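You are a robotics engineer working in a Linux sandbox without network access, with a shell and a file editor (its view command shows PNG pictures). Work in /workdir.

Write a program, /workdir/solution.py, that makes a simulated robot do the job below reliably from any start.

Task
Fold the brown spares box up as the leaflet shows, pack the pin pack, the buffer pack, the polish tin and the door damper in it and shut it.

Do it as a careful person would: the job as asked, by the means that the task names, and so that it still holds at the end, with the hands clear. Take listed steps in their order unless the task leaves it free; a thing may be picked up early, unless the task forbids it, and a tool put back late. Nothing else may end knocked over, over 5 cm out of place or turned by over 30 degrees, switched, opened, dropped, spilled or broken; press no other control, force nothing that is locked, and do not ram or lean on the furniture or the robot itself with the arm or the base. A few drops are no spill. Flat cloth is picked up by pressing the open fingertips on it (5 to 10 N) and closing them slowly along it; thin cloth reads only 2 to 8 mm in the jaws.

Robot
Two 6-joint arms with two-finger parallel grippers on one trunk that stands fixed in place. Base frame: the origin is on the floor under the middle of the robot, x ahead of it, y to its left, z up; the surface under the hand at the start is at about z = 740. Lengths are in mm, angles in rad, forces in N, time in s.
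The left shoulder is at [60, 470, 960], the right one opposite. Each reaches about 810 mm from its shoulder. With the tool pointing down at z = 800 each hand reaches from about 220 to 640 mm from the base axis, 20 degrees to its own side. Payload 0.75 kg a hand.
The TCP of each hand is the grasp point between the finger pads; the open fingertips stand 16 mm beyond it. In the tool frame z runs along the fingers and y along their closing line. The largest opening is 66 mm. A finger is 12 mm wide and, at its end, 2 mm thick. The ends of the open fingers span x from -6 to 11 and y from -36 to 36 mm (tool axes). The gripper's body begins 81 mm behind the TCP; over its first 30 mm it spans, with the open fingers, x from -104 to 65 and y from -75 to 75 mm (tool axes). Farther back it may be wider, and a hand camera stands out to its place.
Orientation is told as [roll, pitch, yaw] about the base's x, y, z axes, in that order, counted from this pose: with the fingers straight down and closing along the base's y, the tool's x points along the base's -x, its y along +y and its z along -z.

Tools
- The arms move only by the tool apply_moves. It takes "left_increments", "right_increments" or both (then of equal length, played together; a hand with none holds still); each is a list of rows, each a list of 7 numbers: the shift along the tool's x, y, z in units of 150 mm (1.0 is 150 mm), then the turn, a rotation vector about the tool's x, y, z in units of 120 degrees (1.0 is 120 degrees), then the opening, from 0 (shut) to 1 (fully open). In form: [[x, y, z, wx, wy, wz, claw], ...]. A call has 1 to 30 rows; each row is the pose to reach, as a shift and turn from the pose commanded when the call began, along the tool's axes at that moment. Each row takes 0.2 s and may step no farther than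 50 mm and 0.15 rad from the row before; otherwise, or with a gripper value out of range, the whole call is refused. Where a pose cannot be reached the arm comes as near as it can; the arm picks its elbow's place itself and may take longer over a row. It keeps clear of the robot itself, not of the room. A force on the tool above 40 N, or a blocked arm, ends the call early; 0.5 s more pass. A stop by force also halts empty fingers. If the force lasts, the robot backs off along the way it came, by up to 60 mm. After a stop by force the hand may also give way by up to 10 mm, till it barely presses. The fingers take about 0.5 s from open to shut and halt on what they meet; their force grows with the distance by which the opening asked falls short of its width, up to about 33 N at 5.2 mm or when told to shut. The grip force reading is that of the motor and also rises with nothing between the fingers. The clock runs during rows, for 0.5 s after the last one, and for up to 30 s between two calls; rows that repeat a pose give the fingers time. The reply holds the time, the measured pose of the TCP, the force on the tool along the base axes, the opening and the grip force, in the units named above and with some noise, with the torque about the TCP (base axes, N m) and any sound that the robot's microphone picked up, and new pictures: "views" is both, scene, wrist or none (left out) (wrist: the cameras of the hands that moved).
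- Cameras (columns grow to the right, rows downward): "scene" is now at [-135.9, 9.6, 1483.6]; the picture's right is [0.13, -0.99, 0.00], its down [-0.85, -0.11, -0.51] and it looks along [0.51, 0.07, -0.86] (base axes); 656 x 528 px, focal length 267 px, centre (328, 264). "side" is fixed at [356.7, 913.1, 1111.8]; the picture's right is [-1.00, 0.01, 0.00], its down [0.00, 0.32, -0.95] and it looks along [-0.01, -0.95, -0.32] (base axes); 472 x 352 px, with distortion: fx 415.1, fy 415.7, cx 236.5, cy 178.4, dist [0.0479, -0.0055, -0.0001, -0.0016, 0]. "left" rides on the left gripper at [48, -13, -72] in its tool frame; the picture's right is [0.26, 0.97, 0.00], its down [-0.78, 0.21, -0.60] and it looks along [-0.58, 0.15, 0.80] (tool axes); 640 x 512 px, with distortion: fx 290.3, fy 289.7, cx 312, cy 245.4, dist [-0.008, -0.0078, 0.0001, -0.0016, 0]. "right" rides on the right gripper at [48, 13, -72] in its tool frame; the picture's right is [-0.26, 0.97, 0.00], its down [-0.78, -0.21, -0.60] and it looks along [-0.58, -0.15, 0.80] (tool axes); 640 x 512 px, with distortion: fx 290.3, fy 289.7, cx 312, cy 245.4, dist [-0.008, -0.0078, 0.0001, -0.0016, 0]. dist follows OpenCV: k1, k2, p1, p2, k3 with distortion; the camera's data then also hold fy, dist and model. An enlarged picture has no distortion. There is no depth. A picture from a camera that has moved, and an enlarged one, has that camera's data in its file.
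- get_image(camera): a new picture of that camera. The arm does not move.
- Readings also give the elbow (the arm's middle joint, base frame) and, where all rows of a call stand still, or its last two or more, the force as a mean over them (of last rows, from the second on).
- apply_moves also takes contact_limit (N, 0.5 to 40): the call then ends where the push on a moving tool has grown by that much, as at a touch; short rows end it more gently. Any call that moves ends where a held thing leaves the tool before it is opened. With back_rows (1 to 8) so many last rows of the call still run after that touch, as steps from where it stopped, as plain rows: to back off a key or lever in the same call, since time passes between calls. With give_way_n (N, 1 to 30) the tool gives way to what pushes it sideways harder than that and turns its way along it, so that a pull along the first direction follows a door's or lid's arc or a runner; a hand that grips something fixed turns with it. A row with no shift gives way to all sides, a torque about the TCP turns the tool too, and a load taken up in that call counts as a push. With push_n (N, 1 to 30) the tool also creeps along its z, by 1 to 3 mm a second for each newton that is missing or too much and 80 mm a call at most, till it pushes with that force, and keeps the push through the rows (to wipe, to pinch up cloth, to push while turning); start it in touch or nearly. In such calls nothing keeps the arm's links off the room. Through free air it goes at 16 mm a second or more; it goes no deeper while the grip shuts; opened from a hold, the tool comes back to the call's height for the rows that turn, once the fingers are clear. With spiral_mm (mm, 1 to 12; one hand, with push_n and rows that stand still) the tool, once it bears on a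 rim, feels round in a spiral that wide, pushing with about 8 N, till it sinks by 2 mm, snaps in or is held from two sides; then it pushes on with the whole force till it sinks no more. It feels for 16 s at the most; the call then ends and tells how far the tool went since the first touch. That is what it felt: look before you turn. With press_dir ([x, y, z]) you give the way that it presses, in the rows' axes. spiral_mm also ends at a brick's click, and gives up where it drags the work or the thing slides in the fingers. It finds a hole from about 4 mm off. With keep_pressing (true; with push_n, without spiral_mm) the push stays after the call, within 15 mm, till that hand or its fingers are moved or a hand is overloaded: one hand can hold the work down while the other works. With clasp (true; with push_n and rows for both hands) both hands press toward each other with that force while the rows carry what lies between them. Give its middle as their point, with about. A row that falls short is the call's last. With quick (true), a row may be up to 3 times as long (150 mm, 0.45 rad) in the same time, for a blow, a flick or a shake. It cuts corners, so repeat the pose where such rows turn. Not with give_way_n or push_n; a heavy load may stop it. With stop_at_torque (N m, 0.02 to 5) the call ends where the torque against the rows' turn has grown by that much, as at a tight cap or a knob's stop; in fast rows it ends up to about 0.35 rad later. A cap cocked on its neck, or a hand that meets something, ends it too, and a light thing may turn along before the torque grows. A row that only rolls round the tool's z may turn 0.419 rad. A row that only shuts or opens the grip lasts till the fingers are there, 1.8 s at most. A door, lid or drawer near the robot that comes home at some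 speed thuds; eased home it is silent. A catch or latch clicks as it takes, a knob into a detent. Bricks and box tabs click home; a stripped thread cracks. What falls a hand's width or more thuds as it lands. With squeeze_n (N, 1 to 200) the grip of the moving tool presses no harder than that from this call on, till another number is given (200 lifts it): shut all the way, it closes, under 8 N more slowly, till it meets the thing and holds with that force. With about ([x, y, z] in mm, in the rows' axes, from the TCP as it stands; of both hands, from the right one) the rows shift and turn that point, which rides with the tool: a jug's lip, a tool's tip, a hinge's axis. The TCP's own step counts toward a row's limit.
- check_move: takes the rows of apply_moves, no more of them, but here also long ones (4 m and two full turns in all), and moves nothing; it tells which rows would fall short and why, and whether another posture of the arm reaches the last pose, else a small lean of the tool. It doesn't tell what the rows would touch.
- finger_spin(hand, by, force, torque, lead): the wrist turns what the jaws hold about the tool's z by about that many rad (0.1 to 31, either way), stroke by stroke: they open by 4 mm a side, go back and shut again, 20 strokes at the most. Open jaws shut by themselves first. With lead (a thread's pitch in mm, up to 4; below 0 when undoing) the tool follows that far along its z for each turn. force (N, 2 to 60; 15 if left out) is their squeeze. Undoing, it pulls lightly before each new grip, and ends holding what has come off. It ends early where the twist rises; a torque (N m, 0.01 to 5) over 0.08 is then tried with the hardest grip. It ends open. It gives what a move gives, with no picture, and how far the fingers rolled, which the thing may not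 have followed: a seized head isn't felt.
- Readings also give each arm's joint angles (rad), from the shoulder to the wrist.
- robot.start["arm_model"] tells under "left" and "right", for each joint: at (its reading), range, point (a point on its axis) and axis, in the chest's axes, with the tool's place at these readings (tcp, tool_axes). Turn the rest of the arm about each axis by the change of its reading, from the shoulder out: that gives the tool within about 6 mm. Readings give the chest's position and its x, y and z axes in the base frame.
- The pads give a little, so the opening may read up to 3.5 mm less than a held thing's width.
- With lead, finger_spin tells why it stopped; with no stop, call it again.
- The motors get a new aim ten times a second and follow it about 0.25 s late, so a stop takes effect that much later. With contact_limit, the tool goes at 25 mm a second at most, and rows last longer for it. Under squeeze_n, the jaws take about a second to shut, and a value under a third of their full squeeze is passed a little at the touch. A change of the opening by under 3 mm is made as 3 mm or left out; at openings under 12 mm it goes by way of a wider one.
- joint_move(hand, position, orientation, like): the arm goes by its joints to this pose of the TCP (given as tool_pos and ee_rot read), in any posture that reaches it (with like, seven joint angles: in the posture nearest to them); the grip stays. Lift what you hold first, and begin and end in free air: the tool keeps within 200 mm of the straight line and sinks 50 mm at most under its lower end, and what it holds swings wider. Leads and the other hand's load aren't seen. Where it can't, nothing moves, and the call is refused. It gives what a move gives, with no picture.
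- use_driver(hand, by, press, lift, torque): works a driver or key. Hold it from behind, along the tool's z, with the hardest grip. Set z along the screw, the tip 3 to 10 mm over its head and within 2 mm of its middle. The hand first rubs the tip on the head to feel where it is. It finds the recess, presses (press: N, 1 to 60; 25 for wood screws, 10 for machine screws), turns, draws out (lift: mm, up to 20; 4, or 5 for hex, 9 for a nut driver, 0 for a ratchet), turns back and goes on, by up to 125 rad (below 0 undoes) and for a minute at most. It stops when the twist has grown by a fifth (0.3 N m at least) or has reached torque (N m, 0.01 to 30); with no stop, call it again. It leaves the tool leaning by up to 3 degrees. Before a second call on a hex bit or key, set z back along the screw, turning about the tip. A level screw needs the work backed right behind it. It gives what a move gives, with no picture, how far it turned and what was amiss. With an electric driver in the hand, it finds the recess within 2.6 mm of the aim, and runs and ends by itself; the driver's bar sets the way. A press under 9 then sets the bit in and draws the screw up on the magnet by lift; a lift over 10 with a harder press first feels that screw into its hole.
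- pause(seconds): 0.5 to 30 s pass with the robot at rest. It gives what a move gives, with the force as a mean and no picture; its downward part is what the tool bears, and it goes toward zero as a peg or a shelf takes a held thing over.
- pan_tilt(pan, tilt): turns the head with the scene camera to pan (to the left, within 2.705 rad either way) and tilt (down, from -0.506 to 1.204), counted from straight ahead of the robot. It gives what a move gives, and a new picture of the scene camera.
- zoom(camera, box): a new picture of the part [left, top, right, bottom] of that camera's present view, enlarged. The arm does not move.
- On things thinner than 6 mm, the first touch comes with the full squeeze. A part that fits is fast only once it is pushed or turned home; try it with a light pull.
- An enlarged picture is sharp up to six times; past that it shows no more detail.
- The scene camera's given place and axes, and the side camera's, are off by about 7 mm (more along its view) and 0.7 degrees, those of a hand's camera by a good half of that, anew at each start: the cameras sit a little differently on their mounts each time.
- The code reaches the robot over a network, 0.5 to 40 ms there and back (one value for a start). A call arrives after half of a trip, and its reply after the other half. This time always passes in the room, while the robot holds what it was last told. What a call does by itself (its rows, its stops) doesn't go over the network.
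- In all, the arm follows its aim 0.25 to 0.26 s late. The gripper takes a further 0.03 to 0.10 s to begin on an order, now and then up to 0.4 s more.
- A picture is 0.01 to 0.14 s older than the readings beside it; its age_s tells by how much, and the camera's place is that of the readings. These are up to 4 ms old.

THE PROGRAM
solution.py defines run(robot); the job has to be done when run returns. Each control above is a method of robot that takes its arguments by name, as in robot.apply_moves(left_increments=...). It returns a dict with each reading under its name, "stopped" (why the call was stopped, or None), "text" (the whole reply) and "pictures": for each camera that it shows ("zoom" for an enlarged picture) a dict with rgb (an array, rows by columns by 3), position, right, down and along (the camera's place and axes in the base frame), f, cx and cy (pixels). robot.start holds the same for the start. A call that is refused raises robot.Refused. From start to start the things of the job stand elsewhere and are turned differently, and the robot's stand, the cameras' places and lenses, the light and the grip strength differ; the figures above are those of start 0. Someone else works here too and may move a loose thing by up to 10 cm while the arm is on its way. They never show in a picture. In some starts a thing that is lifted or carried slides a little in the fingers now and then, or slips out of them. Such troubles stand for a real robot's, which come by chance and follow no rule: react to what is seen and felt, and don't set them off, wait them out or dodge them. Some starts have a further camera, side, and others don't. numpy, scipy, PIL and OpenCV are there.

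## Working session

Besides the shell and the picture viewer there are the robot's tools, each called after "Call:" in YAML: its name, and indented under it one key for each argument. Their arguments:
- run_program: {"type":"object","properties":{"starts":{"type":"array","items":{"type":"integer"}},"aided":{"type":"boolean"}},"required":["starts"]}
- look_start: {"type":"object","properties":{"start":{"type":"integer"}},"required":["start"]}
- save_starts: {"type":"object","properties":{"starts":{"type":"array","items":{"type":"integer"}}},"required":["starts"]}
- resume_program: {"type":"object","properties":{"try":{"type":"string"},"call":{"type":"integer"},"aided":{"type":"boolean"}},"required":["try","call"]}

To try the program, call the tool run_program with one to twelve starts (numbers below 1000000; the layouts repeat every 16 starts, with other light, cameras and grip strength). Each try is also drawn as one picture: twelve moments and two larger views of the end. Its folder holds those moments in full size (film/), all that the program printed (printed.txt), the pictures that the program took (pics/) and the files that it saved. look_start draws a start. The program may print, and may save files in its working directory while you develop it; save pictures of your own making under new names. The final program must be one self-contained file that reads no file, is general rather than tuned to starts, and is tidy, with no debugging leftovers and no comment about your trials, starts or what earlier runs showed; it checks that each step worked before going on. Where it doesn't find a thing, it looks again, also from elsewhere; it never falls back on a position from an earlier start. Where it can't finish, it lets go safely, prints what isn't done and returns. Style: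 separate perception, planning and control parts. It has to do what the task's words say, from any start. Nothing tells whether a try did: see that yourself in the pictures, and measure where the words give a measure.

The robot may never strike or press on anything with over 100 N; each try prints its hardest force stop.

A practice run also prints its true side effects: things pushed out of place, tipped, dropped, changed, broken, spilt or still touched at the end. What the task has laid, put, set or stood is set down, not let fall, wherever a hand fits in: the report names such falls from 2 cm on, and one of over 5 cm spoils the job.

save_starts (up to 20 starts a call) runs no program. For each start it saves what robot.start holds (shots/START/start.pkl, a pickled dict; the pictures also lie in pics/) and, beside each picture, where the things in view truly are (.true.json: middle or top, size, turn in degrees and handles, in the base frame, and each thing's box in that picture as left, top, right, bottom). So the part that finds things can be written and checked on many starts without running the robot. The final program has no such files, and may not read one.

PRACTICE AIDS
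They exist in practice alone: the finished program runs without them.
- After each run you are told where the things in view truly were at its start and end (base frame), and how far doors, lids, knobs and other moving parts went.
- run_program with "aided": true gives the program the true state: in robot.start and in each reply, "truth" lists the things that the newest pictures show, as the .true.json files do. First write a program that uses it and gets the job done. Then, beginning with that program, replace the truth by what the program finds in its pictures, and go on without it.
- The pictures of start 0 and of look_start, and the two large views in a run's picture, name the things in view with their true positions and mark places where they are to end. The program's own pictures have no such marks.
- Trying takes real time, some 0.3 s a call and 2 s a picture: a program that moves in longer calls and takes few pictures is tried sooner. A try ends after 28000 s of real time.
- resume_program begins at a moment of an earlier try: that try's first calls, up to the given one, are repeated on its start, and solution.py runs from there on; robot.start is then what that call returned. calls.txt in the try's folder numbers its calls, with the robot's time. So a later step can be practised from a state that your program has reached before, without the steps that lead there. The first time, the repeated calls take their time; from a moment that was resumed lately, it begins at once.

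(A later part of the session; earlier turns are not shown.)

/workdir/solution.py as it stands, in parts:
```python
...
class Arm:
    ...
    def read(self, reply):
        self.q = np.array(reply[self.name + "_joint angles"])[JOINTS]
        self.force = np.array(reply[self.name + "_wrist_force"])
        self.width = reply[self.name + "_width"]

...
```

```bash
cd /workdir && cat dev/build.sh && cat dev/tail.py
```

```text
#!/bin/bash
# build.sh final | build.sh LAST [trace function names] [trace panel names,comma separated]
cd /workdir; cat src/[a-e]_*.py > solution.py
if [ "$1" != final ]; then cat dev/tail.py >> solution.py; echo "STATES='$STATES'.split(); SPLIT=${SPLIT:-1}; TRACE_V=${TV:--100}; LOUD=${LOUD:-0}; LAST=${1:-7}; TRACE='$2'.split(); TRACE_PANELS=[n for n in '$3'.split(',') if n]" >> solution.py; echo "HOOK = r'''$HOOK'''" >> solution.py; fi
python3 -c "import ast;ast.parse(open('solution.py').read())" && wc -l solution.py


# ================= debug tail
import os, pickle, sys, time as _time, traceback
np.set_printoptions(precision=1, suppress=True, linewidth=200)
_print = print
def print(*a, loud=False):
    with open('log.txt', 'a') as f: _print(*a, file=f)
    if loud or LOUD: _print(*a)
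TOLD = []
class Spy:
    def __init__(s, robot):
        s._r = robot; s.n = 0; s.start = robot.start; s.Refused = robot.Refused; s.truth = {}; s.fresh = {}; s.last = robot.start; s.note(robot.start)
    def note(s, r):
        if r.get('truth') and r.get('pictures'):
            s.fresh = {t['name'].replace('brown spares box ', '').replace('right', 'near').replace('left', 'far').replace('lid wing', 'wing').replace('lid flap', 'flap'): t for t in r['truth']}
            s.truth.update(s.fresh)
    def __getattr__(s, k):
        f = getattr(s._r, k)
        def call(**a):
            r = f(**a); s.n += 1; s.last = {**s.last, **r}; s.note(r)
            for line in r['text'].splitlines():
                if any(w in line for w in ('heard', 'short by', 'stopped')): print('   #%d' % s.n, line[:170])
            return r
        return call
SHORT = {n: ''.join(w[0] for w in n.split()) if ' ' in n else n[:2] for n in PANELS}
SHORT.update({'near wing': 'nwg', 'far wing': 'fwg', 'front wall': 'FW', 'back wall': 'BW', 'wall top': 'top', 'inner wall': 'IW'})
def _state(spy, box):
    t = spy.truth.get('brown spares box'); out = '(%d,%d,%.0f)' % (*box.p[:2], box.yaw % 360)
    if t: out += ' err(%d,%d,%.0f%s)' % (*(box.p[:2] - t['centre'][:2]), wrap(box.yaw - t['yaw']), ' TILT%d' % t['tilt'] if t['tilt'] > 1 else '')
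    for n, a in box.angles.items():
        g = spy.fresh.get(n, {}).get('now')
        if 'tab' not in n and (abs(a) > 4 or abs(g or 0) > 4) and not (n in LOCKED and a == LOCKED[n] and abs(a - (g or a)) < 8):
            out += ' %s %.0f' % (SHORT[n], a) + ('' if g is None or abs(g - a) < 2.5 else '/%.0f' % g)
    return out
def _wrap(cls, name, after=None, before=None):
    f = getattr(cls, name)
    def g(self, *a, **k):
        if before: before(self, *a, **k)
        try: r = f(self, *a, **k)
        except Trouble as e:
            if not getattr(e, 'told', 0):
                e.told = 1; fr = [x for x in traceback.extract_tb(e.__traceback__) if x.name not in ('g', 'play', 'move')]
                print('   #%d TROUBLE' % SPY.n, str(e)[:90], '@', ' '.join('%s:%d' % (x.name, x.lineno) for x in fr), loud=len(TOLD) < 6); TOLD.append(1)
                if len(TOLD) > 25: raise SystemError('too many troubles')
            raise
        if after: after(self, r, *a, **k)
        return r
    setattr(cls, name, g)
def _follow(self, r, box, *changed):
    if changed: print('   #%d see' % SPY.n, _state(SPY, r))
    if self.place: pickle.dump((SPY.last['pictures']['zoom'], self.place, (box.p, box.R, box.angles), changed, SPY.fresh), open('follow%04d.pkl' % SPY.n, 'wb'))
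_wrap(Sight, 'follow', _follow)
STATE = '/workdir/state'
def _key(r): return '%s_%.1f' % (os.getcwd().split('start')[-1], r['time'])
def _nearest(r):
    s = os.getcwd().split('start')[-1] + '_'
    for f in STATES:
        if f.startswith(s): return f + '.pkl'
    return min((f for f in os.listdir(STATE) if f.startswith(s)), key=lambda f: abs(float(f[len(s):-4]) - r['time']))
def _save(job, step):
    os.makedirs(STATE, exist_ok=True)
    pickle.dump(dict(n=SPY.n, step=step, arms=[(a.errors, a.sent, a.claw, tuple(a.aim)) for a in job.hands.both], clicks=job.hands.clicks, over={k: (v if k != 'rgb' else np.zeros(v.shape, np.uint8)[..., :1]) for k, v in job.sight.overview.__dict__.items()}, place=job.sight.place,
        box=(job.box.p, job.box.R, job.box.angles), room=job.room.__dict__, things={n: (t.p, t.yaw) for n, t in job.things.items()}, locked=job.box.locked), open(f'{STATE}/{_key(SPY.last)}.pkl', 'wb'))
def _load(job):
    d = pickle.load(open(f'{STATE}/{_nearest(SPY.start)}', 'rb')); SPY.n = d['n']
    for a, (e, s, c, aim) in zip(job.hands.both, d['arms']): a.errors, a.sent, a.claw, a.aim = e, s, c, Aim(*aim)
    job.hands.clicks = d['clicks']; job.hands.adrift = False; job.sight.overview = Picture.__new__(Picture); job.sight.overview.__dict__ = d['over']; job.sight.place = d['place']
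    job.box = Box(*d['box']); job.room = Room.__new__(Room); job.room.__dict__ = d['room']; job.things = {n: Thing(KINDS[n], *t) for n, t in d['things'].items()}
    if d['locked']: job.box = job.box.folded(LOCKED)
    return d['step']
def _trace(names):
    f = _move
    def g(self, paths, *a, **k):
        fr = sys._getframe(1); L = fr.f_locals
        if fr.f_code.co_name == 'crease' and 'now' in L: L['cut'].__dict__.setdefault('log', []).append('%d@%d' % (L['now'], L['force']))
        if not (fr.f_code.co_name in names and JOB.box): return f(self, paths, *a, **k)
        n = max(map(len, paths.values())) if SPLIT else 1
        for i in range(n):
            f(self, {arm: aims[i:i + 1] for arm, aims in paths.items() if aims[i:]} if SPLIT else paths, *a, **k)
            JOB.sight.zoom([JOB.box.at(0, TRACE_V, 30)]); t = SPY.truth['brown spares box']
            print('  #%d %s:%d' % (SPY.n, fr.f_code.co_name[:9], fr.f_lineno), *['%s %.0f' % (SHORT[n], SPY.fresh[n]['now']) for n in TRACE_PANELS if n in SPY.fresh], '|', *['%s(%d %d %d) F(%d %d %d) w%.0f' % (a.name[0], *JOB.box.local(a.pose()[0]), *(JOB.box.R.T @ a.force), a.width) for a in paths], '|', *np.int32(t['centre'][:2]), int(t['yaw']) % 360, *(['T%d' % t['tilt']] if t['tilt'] > 1 else []))
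    Hands.move = g
for _n in ('take_bearings', 'fold_side', 'fold_ear', 'raise_front_wall', 'roll_front_wall', 'raise_back_wall', 'pack_one', 'fold_flap', 'fold_wing', 'shut_lid', 'drag', 'tow', 'set_aside', 'withdraw', 'convey', 'nudge', 'recover'):
    _wrap(Job, _n)
_wrap(Job, 'drag', before=lambda s, g: print('   #%d drag (%d,%d,%.0f)->(%d,%d)' % (SPY.n, *s.box.p[:2], s.box.yaw % 360, *g.p[:2])))
_wrap(Job, 'tow', before=lambda s, g: print('   #%d tow (%d,%d,%.0f)->(%d,%d)' % (SPY.n, *s.box.p[:2], s.box.yaw % 360, *g.p[:2])))
_wrap(Job, 'carry', before=lambda s, arm, name, take, lay, place: print('   #%d carry %s %s (%d,%d)->(%d,%d) tilt %.0f roll %.0f' % (SPY.n, arm.name[0], name, *s.things[name].p[:2], *place.p[:2], np.degrees(np.arccos(-take[2, 2])), np.degrees(np.arcsin(take[2, 1])))))
def _seen(s, r, name, near):
    t = SPY.truth.get(name, {}); print('   #%d inspect' % SPY.n, name, r.p, 'L', r.R[:, 0], 'T', r.R[:, 2], 'flat' if r.flat else 'TUMBLED', '| truth', t.get('centre'), t.get('yaw'), t.get('tilt'), loud=True)
_wrap(Job, 'inspect', after=_seen)
def _mark(job, *a):
    if job.box is not None and MARKS: job.hands.wait(0.5); _save(job, STEP); print('   mark', SPY.n, *a)
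for _n in ('fold_side', 'fold_ear', 'fold_flap', 'fold_wing', 'shut_lid', 'roll_front_wall'):
    _wrap(Job, _n, before=_mark)
MARKS = True
def _all(job):
    got = {}
    if not SPY.truth: return ''
    for v in (-110, 0, 110, 260):
        job.sight.zoom([job.box.at(0, v)]); got.update(SPY.fresh)
    return ' '.join('%s %.0f' % (SHORT[n], got[n]['now']) for n in PANELS if n in got and abs(got[n].get('now', 0)) > 3) + ' | ' + ' '.join('%s(%d,%d,%d%s)' % (n[:3], *job.box.local(vec(*got[n]['centre'])), ' T%d' % got[n]['tilt'] if got[n]['tilt'] > 5 else '') for n in KINDS if n in got and job.box.locked)
_move = Hands.move
def _crease(self, paths, *a, **k):
    fr = sys._getframe(1); L = fr.f_locals
    if fr.f_code.co_name == 'crease' and 'now' in L: L['cut'].__dict__.setdefault('log', []).append('%d@%d' % (L['now'], L['force']))
    _move(self, paths, *a, **k)
Hands.move = _crease
_wrap(Job, 'crease', after=lambda s, r, name, cut, *a, **k: print('      crease', name, *getattr(cut, 'log', [])))
def run(robot):
    global SPY, JOB, STEP
    SPY = Spy(robot); JOB = job = Job(SPY); first = _load(job) if robot.start['time'] > 0 else 0
    if TRACE: _trace(TRACE)
    STEP = first; START = int(os.getcwd().split('start')[-1]); exec(HOOK, globals(), locals())
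    for k, (name, step) in list(enumerate(job.steps()))[first:LAST + 1]:
        if k and 'left_joint angles' in SPY.last: _save(job, k)
        STEP = k; print('STEP', k, name, 'call', SPY.n, 't %.0f' % SPY.last['time'])
        try: step()
        except Exception as e:
            if not isinstance(e, Trouble): print(traceback.format_exc())
            print('FAILED', k, e, loud=True); job.withdraw(); break
        if k == 0: print('   edge', job.room.edge, 'depth', [int(job.room.depth(y)) for y in (150, 0, -150, -300)], _state(SPY, job.box))
        if k in (2, 3, 6): print('   truth', _all(job))
        job.hands.wait(0.5)
    else:
        if LAST < 7: _save(job, LAST + 1)
        print('END call', SPY.n, 't %.0f' % SPY.last['time'], _all(job), loud=True)
_wrap(Job, 'nudge', after=lambda s, r, name, t: print('   #%d nudged to' % SPY.n, r, 'tip', s.left.pose()[0], 'F', s.left.force, loud=True))
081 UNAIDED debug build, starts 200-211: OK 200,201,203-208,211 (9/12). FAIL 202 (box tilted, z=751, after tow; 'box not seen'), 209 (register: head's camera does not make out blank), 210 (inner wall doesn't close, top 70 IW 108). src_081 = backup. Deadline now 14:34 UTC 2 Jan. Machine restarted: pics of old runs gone
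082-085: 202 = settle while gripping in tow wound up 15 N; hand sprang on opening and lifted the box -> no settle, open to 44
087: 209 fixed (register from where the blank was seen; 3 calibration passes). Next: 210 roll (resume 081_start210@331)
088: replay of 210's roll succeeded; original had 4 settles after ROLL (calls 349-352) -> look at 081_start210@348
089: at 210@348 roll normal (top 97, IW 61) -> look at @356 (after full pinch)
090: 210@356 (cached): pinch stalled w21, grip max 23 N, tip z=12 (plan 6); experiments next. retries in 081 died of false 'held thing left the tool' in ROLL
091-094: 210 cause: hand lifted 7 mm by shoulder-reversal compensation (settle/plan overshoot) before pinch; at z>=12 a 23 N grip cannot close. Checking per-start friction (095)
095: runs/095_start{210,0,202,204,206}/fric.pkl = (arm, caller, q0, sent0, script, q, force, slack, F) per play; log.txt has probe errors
```

```bash
cd /workdir && python3 - <<'E'
L=open('src/e_job.py').read().split('\n')
a=next(i for i,l in enumerate(L) if l.startswith('def roll_inner_wall'))
b=next(i for i,l in enumerate(L) if l.startswith('    def ease_tabs_in'))
for i in range(a,b):
    if L[i].strip(): L[i]='    '+L[i]
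open('src/e_job.py','w').write('\n'.join(L))
E
sed -n 470,565p src/e_job.py; diff <(cat src_081/*.py) <(cat src/*.py); dev/build.sh final; awk 'length>120' solution.py; ls state | grep ^210
```

```text
        hands.move({arm: [at(-20, -34, 4), at(10, -36, 30), at(27, -22, 50), at(33, 0, 54), at(31, 28, 44)]}, step=6)
        d = (26 if end == "front" else 18) - 6 * (angle > 35)
        hands.move({arm: [at(d + 3, 30, d + 6), at(d, 30, d + 2)]}, step=3, rest=3)
        hands.wait(4)
        hands.move({arm: [at(28, 28, 36), at(30, 27, 42, 100)]}, step=10)
        hands.move({holder: [grip(12, e, 24, 27), grip(12, e - 6, 24, 100)]})

    def fold_front(self):
        hinges = {"front wall": 95, "wall top": 100}, {"wall top": 100, "inner wall": 110}
        self.persist(lambda: self.angle("front wall") > 24, self.raise_front_wall, *hinges, tries=4)
        self.persist(lambda: self.box.locked, self.roll_front_wall, *hinges, tries=4)

    def hold_base(self):
        """Presses the base down with the right hand; tells the section across the front wall's hinge."""
        box = self.bring("walls")
        point = box.at(0, 52, CARD / 2)
        self.press(self.right, point, stance(self.right, [point], -box.V, 42), 18)
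        return Section(box.at(0, -81.5), -box.V, Y)

    def raise_front_wall(self):
        hands, arm, holder, cut = self.hands, self.left, self.right, self.hold_base()
        self.raise_panel(arm, holder, cut, self.angle("front wall"), 107, 12, (14, 10))
        hands.move({arm: [cut.aim(8, 91, 12, push=(-4, 0))]}, step=5, rest=5)
        hands.move({arm: [cut.aim(100, 85, 12)], holder: self.lean_on(holder, ZERO)})

    def roll_front_wall(self):
        hands, arm, cut, clicks = self.hands, self.left, self.hold_base(), self.hands.clicks
        rolled = self.angle("wall top") + self.angle("inner wall")
        if rolled > 50 and self.angle("front wall") + rolled > 130:
            self.straddle_front_wall(cut)
        else:
            self.bend_wall_top(cut)
        try:
            self.roll_inner_wall(cut)
            self.pinch_inner_wall(cut)
            self.ease_tabs_in(cut)
        finally:
            hands.relax(arm)
            hands.move({arm: [Aim(w=OPEN)]}, rest=2)
            hands.move({arm: [Aim(arm.aim.p + Z * 10)]}, squeeze_n=FULL_GRIP)
        hands.rise(arm)
        self.seat_tabs(clicks)

    def bend_wall_top(self, cut):
        """Pushes the inner wall's edge until the front wall meets the ears and its top bends over them."""
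        hands, arm = self.hands, self.left
        d, z = cut.place(self.box.on("inner wall", 0, -188.5))
        self.travel({arm: cut.aim(d + 22, 125, 23, 30, finger=-1)})
        hands.move({arm: [cut.aim(d + 22, z - 24, 23, 30, finger=-1)]})
        hands.settle(arm, within=2)
        hands.move({arm: [cut.aim(d - 10, z - 12, 23, 40, (-2, 2), -1),
                          *(cut.aim(*aim, finger=-1) for aim in UPRIGHT)]}, step=6)
        hands.move({arm: [cut.aim(*aim, finger=-1) for aim in BEND]}, step=4)

    def straddle_front_wall(self, cut):
        """Sets a wall that is partly rolled upright with the outer finger, with the inner one above it."""
        hands, arm = self.hands, self.left
        first = min(self.angle("front wall"), 85) - 15
        self.travel({arm: cut.aim(polar(46, first)[0] + 8, 110, 45, 54)})
        hands.move({arm: [cut.aim(*polar(46, first) + (8, 0), 45, 54)]})
        hands.settle(arm, within=2)
        hands.move({arm: [cut.aim(*polar(43, angle) + 1, 45, 50, (-3, 1)) for angle in np.linspace(first, 85, 4)]},
                   step=4)

    def roll_inner_wall(self, cut):
        """Rolls the inner wall over the ears; that it comes off a finger on the way does no harm."""
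        for aim in ROLL:
            with suppress(Slip):
                self.hands.move({self.left: [cut.aim(*aim, finger=-1)]}, step=4, rest=1)
            if norm(self.left.force) > 32:
                raise Trouble("the inner wall sticks")

    def pinch_inner_wall(self, cut):
        """Pinches the inner wall to the front wall; fingers that lack the leverage for it are set lower."""
        hands, arm = self.hands, self.left
        for z in (5, 4, 3, 2):
            for squeeze, pull in ((15, 0), (22, 0), (FULL_GRIP, 0), (FULL_GRIP, 8), (FULL_GRIP, 14)):
                hands.move({arm: [cut.aim(-4, z, 0, 0, (pull, 0))]}, rest=6, squeeze_n=squeeze)
                if arm.width < 14:
                    return
            hands.relax(arm)
            hands.move({arm: [Aim(w=34)]}, rest=2)
            arm.rebase()
            hands.move({arm: [cut.aim(-25, z - 1, 0, 34, (2, 0), -1)]}, step=4, rest=1)
        raise Trouble("the inner wall does not close")

    def ease_tabs_in(self, cut):
        """The pinch takes the tabs past their slots; it is let off by degrees, so that they drop in on the way back."""
        clicks = self.hands.clicks
        for squeeze in (10, 7, 5, 3):
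            self.hands.move({self.left: [cut.aim(-3, 5, 0, 0, (0, -8))]}, rest=6, squeeze_n=squeeze)
            if self.hands.clicks > clicks:
                return

    def seat_tabs(self, clicks):
        """Presses on the front wall until its tabs are home in their slots; their click tells that they hold."""
463,465c463,465
< def camera_place(picture, box, reaches):
<     """Where the camera must be for the flat blank to lie as given, or None."""
<     seen, fitting, share = align(picture, box, IN_SPACE, reaches)
---
> def camera_place(picture, box, guess, reaches):
>     """Where the camera must be for the flat blank, which it sees near the guess, to lie as given; or None."""
>     seen, fitting, share = align(picture, guess, IN_SPACE, reaches)
486c486
<     for reaches in ((45, 32, 22, 14, 9, 6, 4, 3), (16, 10, 6, 4, 3, 3)):
---
>     for reaches in ((45, 32, 22, 14, 9, 6, 4, 3), (32, 22, 14, 9, 6, 4, 3), (16, 10, 6, 4, 3, 3)):
491c491
<             place = camera_place(corrected, box, reaches)
---
>             place = camera_place(corrected, box, box, reaches)
647,649c647,649
<     def register(self, blank):
<         """Takes the head's camera to be where it must be for the flat blank to lie as given."""
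<         self.place = camera_place(self.close_up(blank, margin=45), blank, (25, 16, 10, 6, 4, 3, 3))
---
>     def register(self, blank, seen):
>         """Takes the head's camera to be where it must be for the flat blank to lie as given rather than as seen."""
>         self.place = camera_place(self.close_up(seen, margin=45), blank, seen, (25, 16, 10, 6, 4, 3, 3))
1431c1431
<         sight.register(before)
---
>         sight.register(before, before)
1442c1442
<         sight.register(blank)
---
>         sight.register(blank, before)
1546c1546
<         hands.settle(arm, within=2)
---
>         hands.move({arm: [Aim(w=44)]}, rest=2)
1805a1806
>             self.pinch_inner_wall(cut)
1836,1837c1837
<         """Rolls the inner wall over the ears and pinches it to the front wall."""
<         hands, arm = self.hands, self.left
---
>         """Rolls the inner wall over the ears; that it comes off a finger on the way does no harm."""
1839,1840c1839,1841
<             hands.move({arm: [cut.aim(*aim, finger=-1)]}, step=4, rest=1)
<             if norm(arm.force) > 32:
---
>             with suppress(Slip):
>                 self.hands.move({self.left: [cut.aim(*aim, finger=-1)]}, step=4, rest=1)
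>             if norm(self.left.force) > 32:
1842,1846c1843,1855
<         hands.settle(arm)
<         for squeeze, pull in ((15, 0), (22, 0), (FULL_GRIP, 0), (FULL_GRIP, 8), (FULL_GRIP, 14)):
<             hands.move({arm: [cut.aim(-4, 6, 0, 0, (pull, 0))]}, rest=6, squeeze_n=squeeze)
<             if arm.width < 11:
<                 return
---
> 
>     def pinch_inner_wall(self, cut):
>         """Pinches the inner wall to the front wall; fingers that lack the leverage for it are set lower."""
>         hands, arm = self.hands, self.left
>         for z in (5, 4, 3, 2):
>             for squeeze, pull in ((15, 0), (22, 0), (FULL_GRIP, 0), (FULL_GRIP, 8), (FULL_GRIP, 14)):
>                 hands.move({arm: [cut.aim(-4, z, 0, 0, (pull, 0))]}, rest=6, squeeze_n=squeeze)
>                 if arm.width < 14:
>                     return
>             hands.relax(arm)
>             hands.move({arm: [Aim(w=34)]}, rest=2)
>             arm.rebase()
>             hands.move({arm: [cut.aim(-25, z - 1, 0, 34, (2, 0), -1)]}, step=4, rest=1)
2102 solution.py
210_121.4.pkl
210_122.4.pkl
210_127.0.pkl
210_178.2.pkl
210_262.3.pkl
210_354.9.pkl
210_355.9.pkl
210_393.9.pkl
210_431.6.pkl
210_467.1.pkl
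210_506.1.pkl
210_576.7.pkl
210_577.7.pkl
210_640.6.pkl
210_642.7.pkl
210_688.2.pkl
210_750.9.pkl
```

```bash
cd /workdir && cat src/c_control.py
```

```text
# ---------------------------------------------------------------- control

OPEN = 66.0
TIP = vec(2, 0, 16)
DOWN = np.diag([-1.0, 1.0, -1.0])
JOINTS = [0, 1, 3, 4, 5, 6]
STIFFNESS = vec(160, 185, 310, 70, 150, 15)
REACH = 582.0

# The point between the fingertips, the tool's axes, the opening and the push; None leaves one as it is.
Aim = namedtuple("Aim", "p R w F", defaults=(None,) * 4)


class Chain:
    """Kinematics of one arm, up to the point between the fingertips."""

    def __init__(self, model, chest):
        self.home = np.array(model["at"])[JOINTS]
        self.limits = np.array(model["range"])[JOINTS].T
        self.points = np.array(model["point"])[JOINTS] + chest
        self.axes = np.array([unit(axis) for axis in np.array(model["axis"])[JOINTS]])
        self.tool = squared_up(np.array(model["tool_axes"]).T)
        self.tip = np.array(model["tcp"]) + chest + self.tool @ TIP

    def links(self, q):
        R, t = np.eye(3), ZERO
        points, axes = [], []
        for point, axis, angle in zip(self.points, self.axes, q - self.home):
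            points.append(R @ point + t)
            axes.append(R @ axis)
            Q = spin(axis, angle)
            R, t = R @ Q, t + R @ (point - Q @ point)
        return R @ self.tip + t, R @ self.tool, np.array(points), np.array(axes)

    def pose(self, q):
        return self.links(q)[:2]

    def jacobian(self, q):
        p, R, points, axes = self.links(q)
        return p, R, np.vstack([np.cross(axes, p - points).T, axes.T])

    def solve(self, p, R, seed):
        q, weight = np.array(seed, float), vec(1, 1, 1, 200, 200, 200)
        for _ in range(60):
            at, Q, J = self.jacobian(q)
            error = np.r_[p - at, to_vector(R @ Q.T)] * weight
            if np.abs(error).max() < 0.02:
                break
            J = J * weight[:, None]
            step = np.linalg.solve(J.T @ J + 4 * np.eye(6), J.T @ error)
            q += step * min(1, 0.4 / np.abs(step).max())
        return q, np.abs(error).max()

    def slack(self, q):
        """By how much the command must lead each joint to move it down and up its scale."""
        p, R, P, axes = self.links(q)
        masses = [((P[1] + P[2]) / 2, 0.8), ((P[2] + P[3]) / 2, 0.4), ((P[3] + P[4]) / 2, 0.25),
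                  (P[5], 0.1), (p + R @ vec(-17, 0, -126), 0.6)]
        load = [sum(axes[j] @ cross(c - P[j], -Z) * m * 0.00981 for c, m in masses[j - 1:]) for j in (1, 2)]
        return vec(-3, -9 - 5.7 * load[0], -3 - 3.3 * load[1], -2, -6, -5) / 1000, vec(3, -3, 0, 4, 5, 4) / 1000


class Arm:
    """One arm: its readings, the errors of its joints and camera, and what it was last told."""

    def __init__(self, start, name):
        self.name, self.side = name, 1 if name == "left" else -1
        chest = vec(*start["chest position"])
        self.shoulder = chest + vec(60, 470 * self.side, 0)
        self.chain = Chain(start["arm_model"][name], chest)
        self.errors = np.zeros(12)
        self.read(start)
        self.sent, self.claw = self.q, min(OPEN, self.width)
        self.rebase()

    @property
    def offset(self):
        return self.errors[:6]

    def read(self, reply):
        self.q = np.array(reply[self.name + "_joint angles"])[JOINTS]
        self.force = np.array(reply[self.name + "_wrist_force"])
        self.width = reply[self.name + "_width"]

    def pose(self):
        return self.chain.pose(self.q + self.offset)

    def camera(self, picture, q, errors):
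        """The true place of the hand's camera, given the one that the readings tell."""
        (p0, R0), (p1, R1) = self.chain.pose(q), self.chain.pose(q + errors[:6])
        return p1 + R1 @ (R0.T @ (picture.p - p0) + errors[6:9]), R1 @ R0.T @ picture.R @ to_matrix(errors[9:])

    def rebase(self):
        self.aim = Aim(*self.pose(), self.claw, ZERO)

    def to_wrist(self, p, R):
        return p - R @ (TIP + 200 * Z) - self.shoulder

    def reaches(self, p, R, reach=REACH):
        """Whether a pose lies within that reach of the wrist, and the shoulder has play left to bear down."""
        wrist = self.to_wrist(p, R)
        stretch = norm(wrist)
        return 240 < stretch < reach and np.degrees(np.arcsin(wrist[2] / stretch) + np.arccos(stretch / 606)) > 13.5

    def within_reach(self, p, R, reach=596):
        """The point itself, or else the nearest at its height that the arm reaches."""
        wrist = self.to_wrist(p, R)
        return p - level(wrist) * max(0, norm(wrist[:2]) - np.sqrt(max(reach ** 2 - wrist[2] ** 2, 0)))

    def joints(self, p, R, seed):
        q, miss = self.chain.solve(p, R, seed + self.offset)
        if miss > 1 or q[2] < 0:
            raise Trouble(f"a pose is out of the {self.name} arm's reach")
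        return q - self.offset

    def posture(self, p, R):
        """The joint angles for a pose, with the elbow up and the forearm not turned over."""
        options = []
        for roll in (0, 2, -2):
            q, miss = self.chain.solve(p, R, vec(0.7, 0.33, 1.72, 0, 0.89, roll))
            q[5] = (q[5] + np.pi) % (2 * np.pi) - np.pi
            options.append((miss + abs(q[3]) + 10 * (q[2] < 0), q - self.offset))
        return min(options, key=lambda option: option[0])[1]

    def strain(self, q, F):
        """How far the commands must lie beyond the joints to push with the force F."""
        return self.chain.jacobian(q + self.offset)[2][:3].T @ F / 1000 / STIFFNESS

    def plan(self, aims, step, swing):
        """Joint commands and openings that lead through the aims in spite of friction."""
        last, rows = self.aim, []
        q = self.joints(last.p, last.R, self.q)
        reached = q if last.F.any() else self.q
        base = self.sent - self.strain(q, last.F)
        for aim in aims:
            aim = Aim(*[old if new is None else new for old, new in zip(last, aim)])
            w = to_vector(last.R.T @ aim.R)
            n = int(np.ceil(max(norm(aim.p - last.p) / step, norm(w) / swing, norm(aim.F - last.F) / 5, 0.01)))
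            for f in np.arange(1, n + 1) / n:
                q = self.joints(last.p + f * (aim.p - last.p), last.R @ to_matrix(f * w), q)
                change = q - reached
                moves = np.abs(change) > vec(1, 1, 1.5, 3, 3, 4) / 1000
                low, high = self.chain.slack(q)
                new = np.where(moves, q + np.where(change > 0, high, low), base)
                strain = self.strain(q, last.F + f * (aim.F - last.F))
                if moves[1] and abs(new[1] - base[1] - change[1]) > 0.015:
                    # The shoulder turns back: its slack is taken up in a row of its own.
                    base[1] = new[1] - change[1]
                    rows.append((base + strain, rows[-1][1] if rows else last.w))
                base, reached = new, np.where(moves, q, reached)
                rows.append((base + strain, last.w + f * (aim.w - last.w)))
            last = aim
        self.aim = last
        return rows

    def route(self, p, R, w=None, floor=lambda p: 0):
        """Aims along a line that keeps above the floor, with the wrist turning the way its joints allow."""
        first, last = self.joints(self.aim.p, self.aim.R, self.q), self.posture(p, R)
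        n = int(max(np.abs(last - first).max() / 0.13, norm(p - self.aim.p) / 38)) + 1
        aims = []
        for f in np.arange(1, n) / n:
            at, Q = self.aim.p + f * (p - self.aim.p), self.chain.pose(first + f * (last - first) + self.offset)[1]
            at[2] = max(at[2], floor(at))
            aims.append(Aim(self.within_reach(at, Q), Q))
        return aims + [Aim(p, R, w)]


class Hands:
    """Moves both arms, keeping count of the poses that they were told."""

    def __init__(self, robot):
        self.robot = robot
        self.left, self.right = self.both = [Arm(robot.start, name) for name in ("left", "right")]
        self.adrift = True
        self.clicks = 0

    def take(self, reply):
        for arm in self.both:
            if arm.name + "_joint angles" in reply:
                arm.read(reply)
        self.clicks += sum(line.count("click") for line in reply["text"].splitlines() if "heard" in line)
        return reply

    def wait(self, seconds):
        self.take(self.robot.pause(seconds=seconds))

    def resync(self):
        """After a stop, tells each arm its aim outright, so that the count of what it was told is true again."""
        for arm in self.both if self.adrift else ():
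            q = arm.posture(arm.aim.p, arm.aim.R)
            p, R = arm.chain.pose(q)
            self.take(self.robot.joint_move(hand=arm.name, position=(p - R @ TIP).tolist(),
                                            orientation=Rotation.from_matrix(R @ DOWN).as_euler("xyz").tolist(),
                                            like=np.insert(q, 2, 0).tolist()))
            arm.sent = q
        self.adrift = False

    @staticmethod
    def divided(arm, script):
        """The commands within the joints' limits, in steps that the robot accepts."""
        rows, q0, w0 = [], arm.sent, arm.claw
        for q, w in script:
            q = np.clip(q, arm.chain.limits[0] + 0.03, arm.chain.limits[1] - 0.03)
            (p0, R0), (p1, R1) = arm.chain.pose(q0), arm.chain.pose(q)
            n = int(np.ceil(max(norm(p1 - p0) / 43, norm(to_vector(R0.T @ R1)) / 0.14, 0.01)))
            rows += [(q0 + (q - q0) * i / n, w0 + (w - w0) * i / n) for i in range(1, n + 1)]
            q0, w0 = q, w
        return rows

    @staticmethod
    def increments(arm, rows):
        p0, R0 = arm.chain.pose(arm.sent)
        poses = [(*arm.chain.pose(q), w) for q, w in rows]
        return [np.r_[R0.T @ (p - R @ TIP - p0 + R0 @ TIP) / 150, to_vector(R0.T @ R) / np.radians(120),
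                      np.clip(w / OPEN, 0, 1)].tolist() for p, R, w in poses]

    def play(self, scripts, rest=0, **options):
        """Sends joint commands as rows, followed by so many rows at rest."""
        scripts = {arm: self.divided(arm, script) for arm, script in scripts.items()}
        count = max(map(len, scripts.values())) + rest
        for first in range(0, count, 30):
            parts = {arm: [rows[min(i, len(rows) - 1)] for i in range(first, min(first + 30, count))]
                     for arm, rows in scripts.items()}
            call = {arm.name + "_increments": self.increments(arm, rows) for arm, rows in parts.items()}
            reply = self.take(self.robot.apply_moves(**call, **options))
            for arm, rows in parts.items():
                arm.sent, arm.claw = rows[-1]
            astray = [arm for arm in self.both if reply["stopped"] or f"{arm.name} hand out of reach" in reply["text"]]
            if astray:
                self.adrift = True
                for arm in astray:
                    arm.sent = arm.q
                    arm.rebase()
                reason = reply["stopped"] or "a hand fell short of its aim"
                raise (Slip if "left the tool" in reason else Trouble)(reason)

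    def move(self, paths, step=20, swing=0.1, **options):
        self.play({arm: arm.plan(aims, step, swing) for arm, aims in paths.items()}, **options)

    def settle(self, *arms, within=1.0):
        """Takes out what error friction has left."""
        for _ in range(4):
            scripts = {}
            for arm in arms:
                if norm(arm.pose()[0] - arm.aim.p) > within:
                    error = arm.joints(arm.aim.p, arm.aim.R, arm.q) - arm.q
                    low, high = arm.chain.slack(arm.q)
                    lead = np.where(error > 0, np.maximum(high, arm.sent - arm.q), np.minimum(low, arm.sent - arm.q))
                    moves = np.abs(error) > vec(1, 1, 1.5, 3, 3, 6) / 1000
                    scripts[arm] = [(np.where(moves, arm.q + lead + error, arm.sent), arm.claw)]
            if scripts:
                self.play(scripts)

    def grip(self, arm, squeeze, aim=Aim(w=0)):
        """Shuts the fingers; tells their opening once they have come to rest."""
        self.move({arm: [aim]}, rest=3, squeeze_n=squeeze)
        for _ in range(6):
            before = arm.width
            self.wait(0.5)
            if before - arm.width < 0.6:
                break
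        return arm.width

    def bear(self, arm, force, tries=4):
        """Makes a fingertip that rests on something press straight down with this force."""
        for _ in range(tries):
            error = arm.force - force * Z
            if abs(error[2]) < 3 and norm(error[:2]) < 6:
                break
            error *= (0.6, 0.6, 0.9)
            self.play({arm: [(arm.sent + arm.strain(arm.q, error * min(1, 12 / norm(error))), arm.claw)]}, rest=2)
        arm.aim = arm.aim._replace(p=arm.pose()[0], F=-force * Z)

    def relax(self, *arms):
        pushing = [arm for arm in arms if arm.aim.F.any()]
        if pushing:
            self.move({arm: [Aim(F=ZERO)] for arm in pushing})
        for arm in arms:
            arm.rebase()

    def rise(self, *arms, height=TABLE + 115):
        self.relax(*arms)
        paths = {arm: [Aim(arm.within_reach(vec(*arm.aim.p[:2], height), arm.aim.R))]
                 for arm in arms if arm.aim.p[2] < height - 10}
        if paths:
            self.move(paths)
```

```bash
cd /workdir && cat runs/096*/printed.txt 2>/dev/null | tail -5; grep -n "" runs/081_start210/calls.txt | sed -n 328,334p; HOOK='
import inspect, textwrap
src = open("/workdir/src/e_job.py").read()
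a = src.index("    def pinch_inner_wall"); b = src.index("    def ease_tabs_in")
code = textwrap.dedent(src[a:b]).replace("(5, 4, 3, 2)", "(13, 4, 3, 2)")
ns = {}
exec(code, globals(), ns)
Job.pinch_inner_wall = ns["pinch_inner_wall"]
' LOUD=1 SPLIT=0 TV=-80 STATES="210_576.7" dev/build.sh 3 "pinch_inner_wall ease_tabs_in" "front wall,wall top,inner wall"
```

```text
    _wrap(Job, _n)
    ~~~~~^^^^^^^^^
  File "solution.py", line 2139, in _wrap
    f = getattr(cls, name)
AttributeError: type object 'Job' has no attribute 'raise_back_wall'. Did you mean: 'raise_front_wall'?
328:328 563.2 s apply_moves
329:329 567.8 s apply_moves
330:330 567.8 s zoom
331:331 576.7 s pause
332:332 576.8 s zoom
333:333 581.6 s apply_moves
334:334 581.7 s zoom
2240 solution.py
```

Call:
resume_program:
  try: "081_start210"
  call: 331
  aided: true

```text
start 210: the program ran to its end; ended at 640 s after 46 calls; force stops 0; side effects: none; picture: runs/097_start210/film.png
truly, at the start (base frame, mm): brown spares box middle [350.0, -142.0, 741.0], turned 154.0 degrees; pin pack middle [330.0, 299.0, 750.0], turned -95.0 degrees; brown spares box inside top [349.0, -143.0, 743.0], turned 154.0 degrees; buffer pack middle [385.0, 211.0, 749.0], turned 172.0 degrees; polish tin middle [567.0, 201.0, 749.0], turned -142.0 degrees; door damper middle [501.0, 111.0, 748.0], turned -82.0 degrees; brown spares box right side middle [240.0, -88.0, 741.0], turned to 0.0 degrees (shut 90.0, open 0.0); brown spares box right front ear middle [288.0, 9.0, 741.0], turned to -0.0 degrees (shut 90.0, open 0.0); brown spares box front wall middle [397.0, -45.0, 741.0], turned to -0.0 degrees (shut 90.0, open 0.0); brown spares box wall top middle [410.0, -19.0, 741.0], turned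 to -0.0 degrees (shut 90.0, open 0.0); brown spares box inner wall middle [422.0, 6.0, 741.0], turned to -0.0 degrees (shut 90.0, open 0.0); brown spares box right back ear middle [193.0, -184.0, 741.0], turned to 0.0 degrees (shut 90.0, open 0.0); brown spares box back wall middle [302.0, -238.0, 741.0], turned to -0.0 degrees (shut 90.0, open 0.0); brown spares box left side middle [459.0, -196.0, 741.0], turned to 0.0 degrees (shut 90.0, open 0.0); brown spares box left front ear middle [507.0, -99.0, 741.0], turned to -0.0 degrees (shut 90.0, open 0.0); brown spares box right lid wing middle [155.0, -283.0, 741.0], turned to 0.0 degrees (shut 90.0, open 0.0)
truly, at the end (base frame, mm): brown spares box middle [411.0, -64.0, 742.0], turned 178.0 degrees; pin pack middle [330.0, 299.0, 750.0], turned -95.0 degrees; brown spares box inside top [411.0, -66.0, 743.0], turned 178.0 degrees; buffer pack middle [385.0, 211.0, 749.0], turned 172.0 degrees; polish tin middle [567.0, 201.0, 749.0], turned -142.0 degrees; door damper middle [489.0, 243.0, 748.0], turned -28.0 degrees; brown spares box lid flap middle [400.0, -371.0, 742.0], turned to 0.0 degrees (shut 90.0, open 0.0); brown spares box right lid wing middle [292.0, -273.0, 742.0], turned to 0.1 degrees (shut 90.0, open 0.0); brown spares box lid middle [404.0, -273.0, 741.0], turned to -0.0 degrees (shut 90.0, open 0.0); brown spares box left lid wing middle [515.0, -280.0, 742.0], turned to 0.1 degrees (shut 90.0, open 0.0); brown spares box back wall middle [407.0, -171.0, 742.0], turned to -0.0 degrees (shut 90.0, open 0.0); brown spares box right back ear middle [340.0, -139.0, 767.0], turned to 92.4 degrees (shut 90.0, open 0.0); brown spares box left back ear middle [476.0, -144.0, 767.0], turned to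 91.5 degrees (shut 90.0, open 0.0)
truly, parts that move: brown spares box right side turns from 90 (shut) to 0 (open) degrees: 0 at the start, 0 to 90 on the way, 90 at the end; brown spares box right front ear turns from 90 (shut) to 0 (open) degrees: -0 at the start, -0 to 90.1 on the way, 89.6 at the end; brown spares box front wall turns from 90 (shut) to 0 (open) degrees: -0 at the start, -0 to 90.5 on the way, 89.5 at the end; brown spares box wall top turns from 90 (shut) to 0 (open) degrees: -0 at the start, -0 to 97.7 on the way, 84 at the end; brown spares box inner wall turns from 90 (shut) to 0 (open) degrees: -0 at the start, -0 to 109.4 on the way, 95.1 at the end; brown spares box right back ear turns from 90 (shut) to 0 (open) degrees: 0 at the start, 0 to 92.4 on the way, 92.4 at the end; brown spares box back wall turns from 90 (shut) to 0 (open) degrees: -0 at the start, -0 to 1.5 on the way, -0 at the end; brown spares box left side turns from 90 (shut) to 0 (open) degrees: 0 at the start, 0 to 90 on the way, 89.9 at the end
STEP 3 roll the front wall in call 331 t 577
   mark 332
  #351 pinch_inn:6 FW 89 top 93 IW 68 | l(1 -73 9) F(-5 10 -5) w23 | 409 -64 178
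  #353 pinch_inn:6 FW 89 top 83 IW 83 | l(1 -76 10) F(-5 8 -4) w19 | 409 -64 178
  #355 pinch_inn:6 FW 90 top 71 IW 109 | l(0 -80 12) F(2 -1 -5) w8 | 410 -64 178
   #356 heard: click, click
  #357 ease_tabs:1862 FW 90 top 81 IW 100 | l(0 -81 0) F(-3 1 11) w9 | 410 -64 178
   #368 see (410,-62,178) err(0,1,0) nbe 92 fbe 92
   truth nbe 92 fbe 92 | pol(-148,-268,9) pin(91,-358,9) buf(34,-272,8) doo(-68,-308,8)
END call 373 t 640 nbe 92 fbe 92 | pol(-148,-268,9) pin(91,-358,9) buf(34,-272,8) doo(-68,-308,8)
```

```bash
cd /workdir && HOOK='
import inspect, textwrap
src = open("/workdir/src/e_job.py").read()
a = src.index("    def pinch_inner_wall"); b = src.index("    def ease_tabs_in")
code = textwrap.dedent(src[a:b]).replace("(5, 4, 3, 2)", "(20, 4, 3, 2)")
ns = {}
exec(code, globals(), ns)
Job.pinch_inner_wall = ns["pinch_inner_wall"]
' LOUD=1 SPLIT=0 TV=-80 STATES="210_576.7" dev/build.sh 3 "pinch_inner_wall ease_tabs_in" "front wall,wall top,inner wall"
```

```text
2240 solution.py
```

Call:
resume_program:
  try: "081_start210"
  call: 331
  aided: true

```text
start 210: the program ran to its end; ended at 640 s after 48 calls; force stops 0; side effects: none; picture: runs/098_start210/film.png
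truly, at the start (base frame, mm): brown spares box middle [350.0, -142.0, 741.0], turned 154.0 degrees; pin pack middle [330.0, 299.0, 750.0], turned -95.0 degrees; brown spares box inside top [349.0, -143.0, 743.0], turned 154.0 degrees; buffer pack middle [385.0, 211.0, 749.0], turned 172.0 degrees; polish tin middle [567.0, 201.0, 749.0], turned -142.0 degrees; door damper middle [501.0, 111.0, 748.0], turned -82.0 degrees; brown spares box right side middle [240.0, -88.0, 741.0], turned to 0.0 degrees (shut 90.0, open 0.0); brown spares box right front ear middle [288.0, 9.0, 741.0], turned to -0.0 degrees (shut 90.0, open 0.0); brown spares box front wall middle [397.0, -45.0, 741.0], turned to -0.0 degrees (shut 90.0, open 0.0); brown spares box wall top middle [410.0, -19.0, 741.0], turned to -0.0 degrees (shut 90.0, open 0.0); brown spares box inner wall middle [422.0, 6.0, 741.0], turned to -0.0 degrees (shut 90.0, open 0.0); brown spares box right back ear middle [193.0, -184.0, 741.0], turned to 0.0 degrees (shut 90.0, open 0.0); brown spares box back wall middle [302.0, -238.0, 741.0], turned to -0.0 degrees (shut 90.0, open 0.0); brown spares box left side middle [459.0, -196.0, 741.0], turned to 0.0 degrees (shut 90.0, open 0.0); brown spares box left front ear middle [507.0, -99.0, 741.0], turned to -0.0 degrees (shut 90.0, open 0.0); brown spares box right lid wing middle [155.0, -283.0, 741.0], turned to 0.0 degrees (shut 90.0, open 0.0)
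truly, at the end (base frame, mm): brown spares box middle [411.0, -63.0, 742.0], turned 178.0 degrees; pin pack middle [330.0, 299.0, 750.0], turned -95.0 degrees; brown spares box inside top [411.0, -65.0, 743.0], turned 178.0 degrees; buffer pack middle [385.0, 211.0, 749.0], turned 172.0 degrees; polish tin middle [567.0, 201.0, 749.0], turned -142.0 degrees; door damper middle [489.0, 243.0, 748.0], turned -28.0 degrees; brown spares box lid flap middle [401.0, -370.0, 742.0], turned to 0.0 degrees (shut 90.0, open 0.0); brown spares box right lid wing middle [292.0, -272.0, 742.0], turned to 0.1 degrees (shut 90.0, open 0.0); brown spares box lid middle [404.0, -272.0, 742.0], turned to -0.0 degrees (shut 90.0, open 0.0); brown spares box left lid wing middle [515.0, -280.0, 742.0], turned to 0.1 degrees (shut 90.0, open 0.0); brown spares box back wall middle [408.0, -170.0, 742.0], turned to 0.0 degrees (shut 90.0, open 0.0); brown spares box right back ear middle [341.0, -138.0, 767.0], turned to 92.4 degrees (shut 90.0, open 0.0); brown spares box left back ear middle [477.0, -143.0, 767.0], turned to 91.4 degrees (shut 90.0, open 0.0)
truly, parts that move: brown spares box right side turns from 90 (shut) to 0 (open) degrees: 0 at the start, 0 to 90 on the way, 90 at the end; brown spares box right front ear turns from 90 (shut) to 0 (open) degrees: -0 at the start, -0 to 90.1 on the way, 89.6 at the end; brown spares box front wall turns from 90 (shut) to 0 (open) degrees: -0 at the start, -0 to 90.5 on the way, 89.5 at the end; brown spares box wall top turns from 90 (shut) to 0 (open) degrees: -0 at the start, -0 to 97.9 on the way, 84.3 at the end; brown spares box inner wall turns from 90 (shut) to 0 (open) degrees: -0 at the start, -0 to 109.3 on the way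, 94.8 at the end; brown spares box right back ear turns from 90 (shut) to 0 (open) degrees: 0 at the start, 0 to 92.4 on the way, 92.4 at the end; brown spares box back wall turns from 90 (shut) to 0 (open) degrees: -0 at the start, -0 to 2.8 on the way, 0 at the end; brown spares box left side turns from 90 (shut) to 0 (open) degrees: 0 at the start, 0 to 90 on the way, 89.9 at the end
STEP 3 roll the front wall in call 331 t 577
   mark 332
  #351 pinch_inn:6 FW 89 top 95 IW 65 | l(2 -75 15) F(-7 13 -6) w24 | 410 -63 179 T2
  #353 pinch_inn:6 FW 89 top 85 IW 80 | l(1 -77 15) F(-5 9 -5) w20 | 410 -63 179 T3
  #355 pinch_inn:6 FW 89 top 79 IW 90 | l(2 -78 15) F(-5 9 -5) w18 | 410 -63 179 T3
  #357 pinch_inn:6 FW 90 top 71 IW 109 | l(0 -82 16) F(0 6 -5) w8 | 411 -63 178 T3
   #358 heard: click, click
  #359 ease_tabs:1862 FW 90 top 81 IW 99 | l(0 -83 0) F(3 -4 13) w9 | 411 -63 178
   #370 see (411,-61,178) err(0,1,0) nbe 92 fbe 92
   truth nbe 92 fbe 91 | pol(-146,-267,9) pin(93,-357,9) buf(35,-271,8) doo(-67,-307,8)
END call 375 t 640 nbe 92 fbe 91 | pol(-146,-267,9) pin(93,-357,9) buf(35,-271,8) doo(-67,-307,8)
```

```bash
cd /workdir && HOOK='
import inspect, textwrap
src = open("/workdir/src/e_job.py").read()
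a = src.index("    def pinch_inner_wall"); b = src.index("    def ease_tabs_in")
code = textwrap.dedent(src[a:b]).replace("(5, 4, 3, 2)", "(14, 4, 3, 2)").replace("(FULL_GRIP, 14)):", "(FULL_GRIP, 14))[:2 if z > 10 else 5]:")
ns = {}
exec(code, globals(), ns)
Job.pinch_inner_wall = ns["pinch_inner_wall"]
' LOUD=1 SPLIT=0 TV=-80 STATES="210_576.7" dev/build.sh 3 "pinch_inner_wall ease_tabs_in" "front wall,wall top,inner wall"
```

```text
2240 solution.py
```

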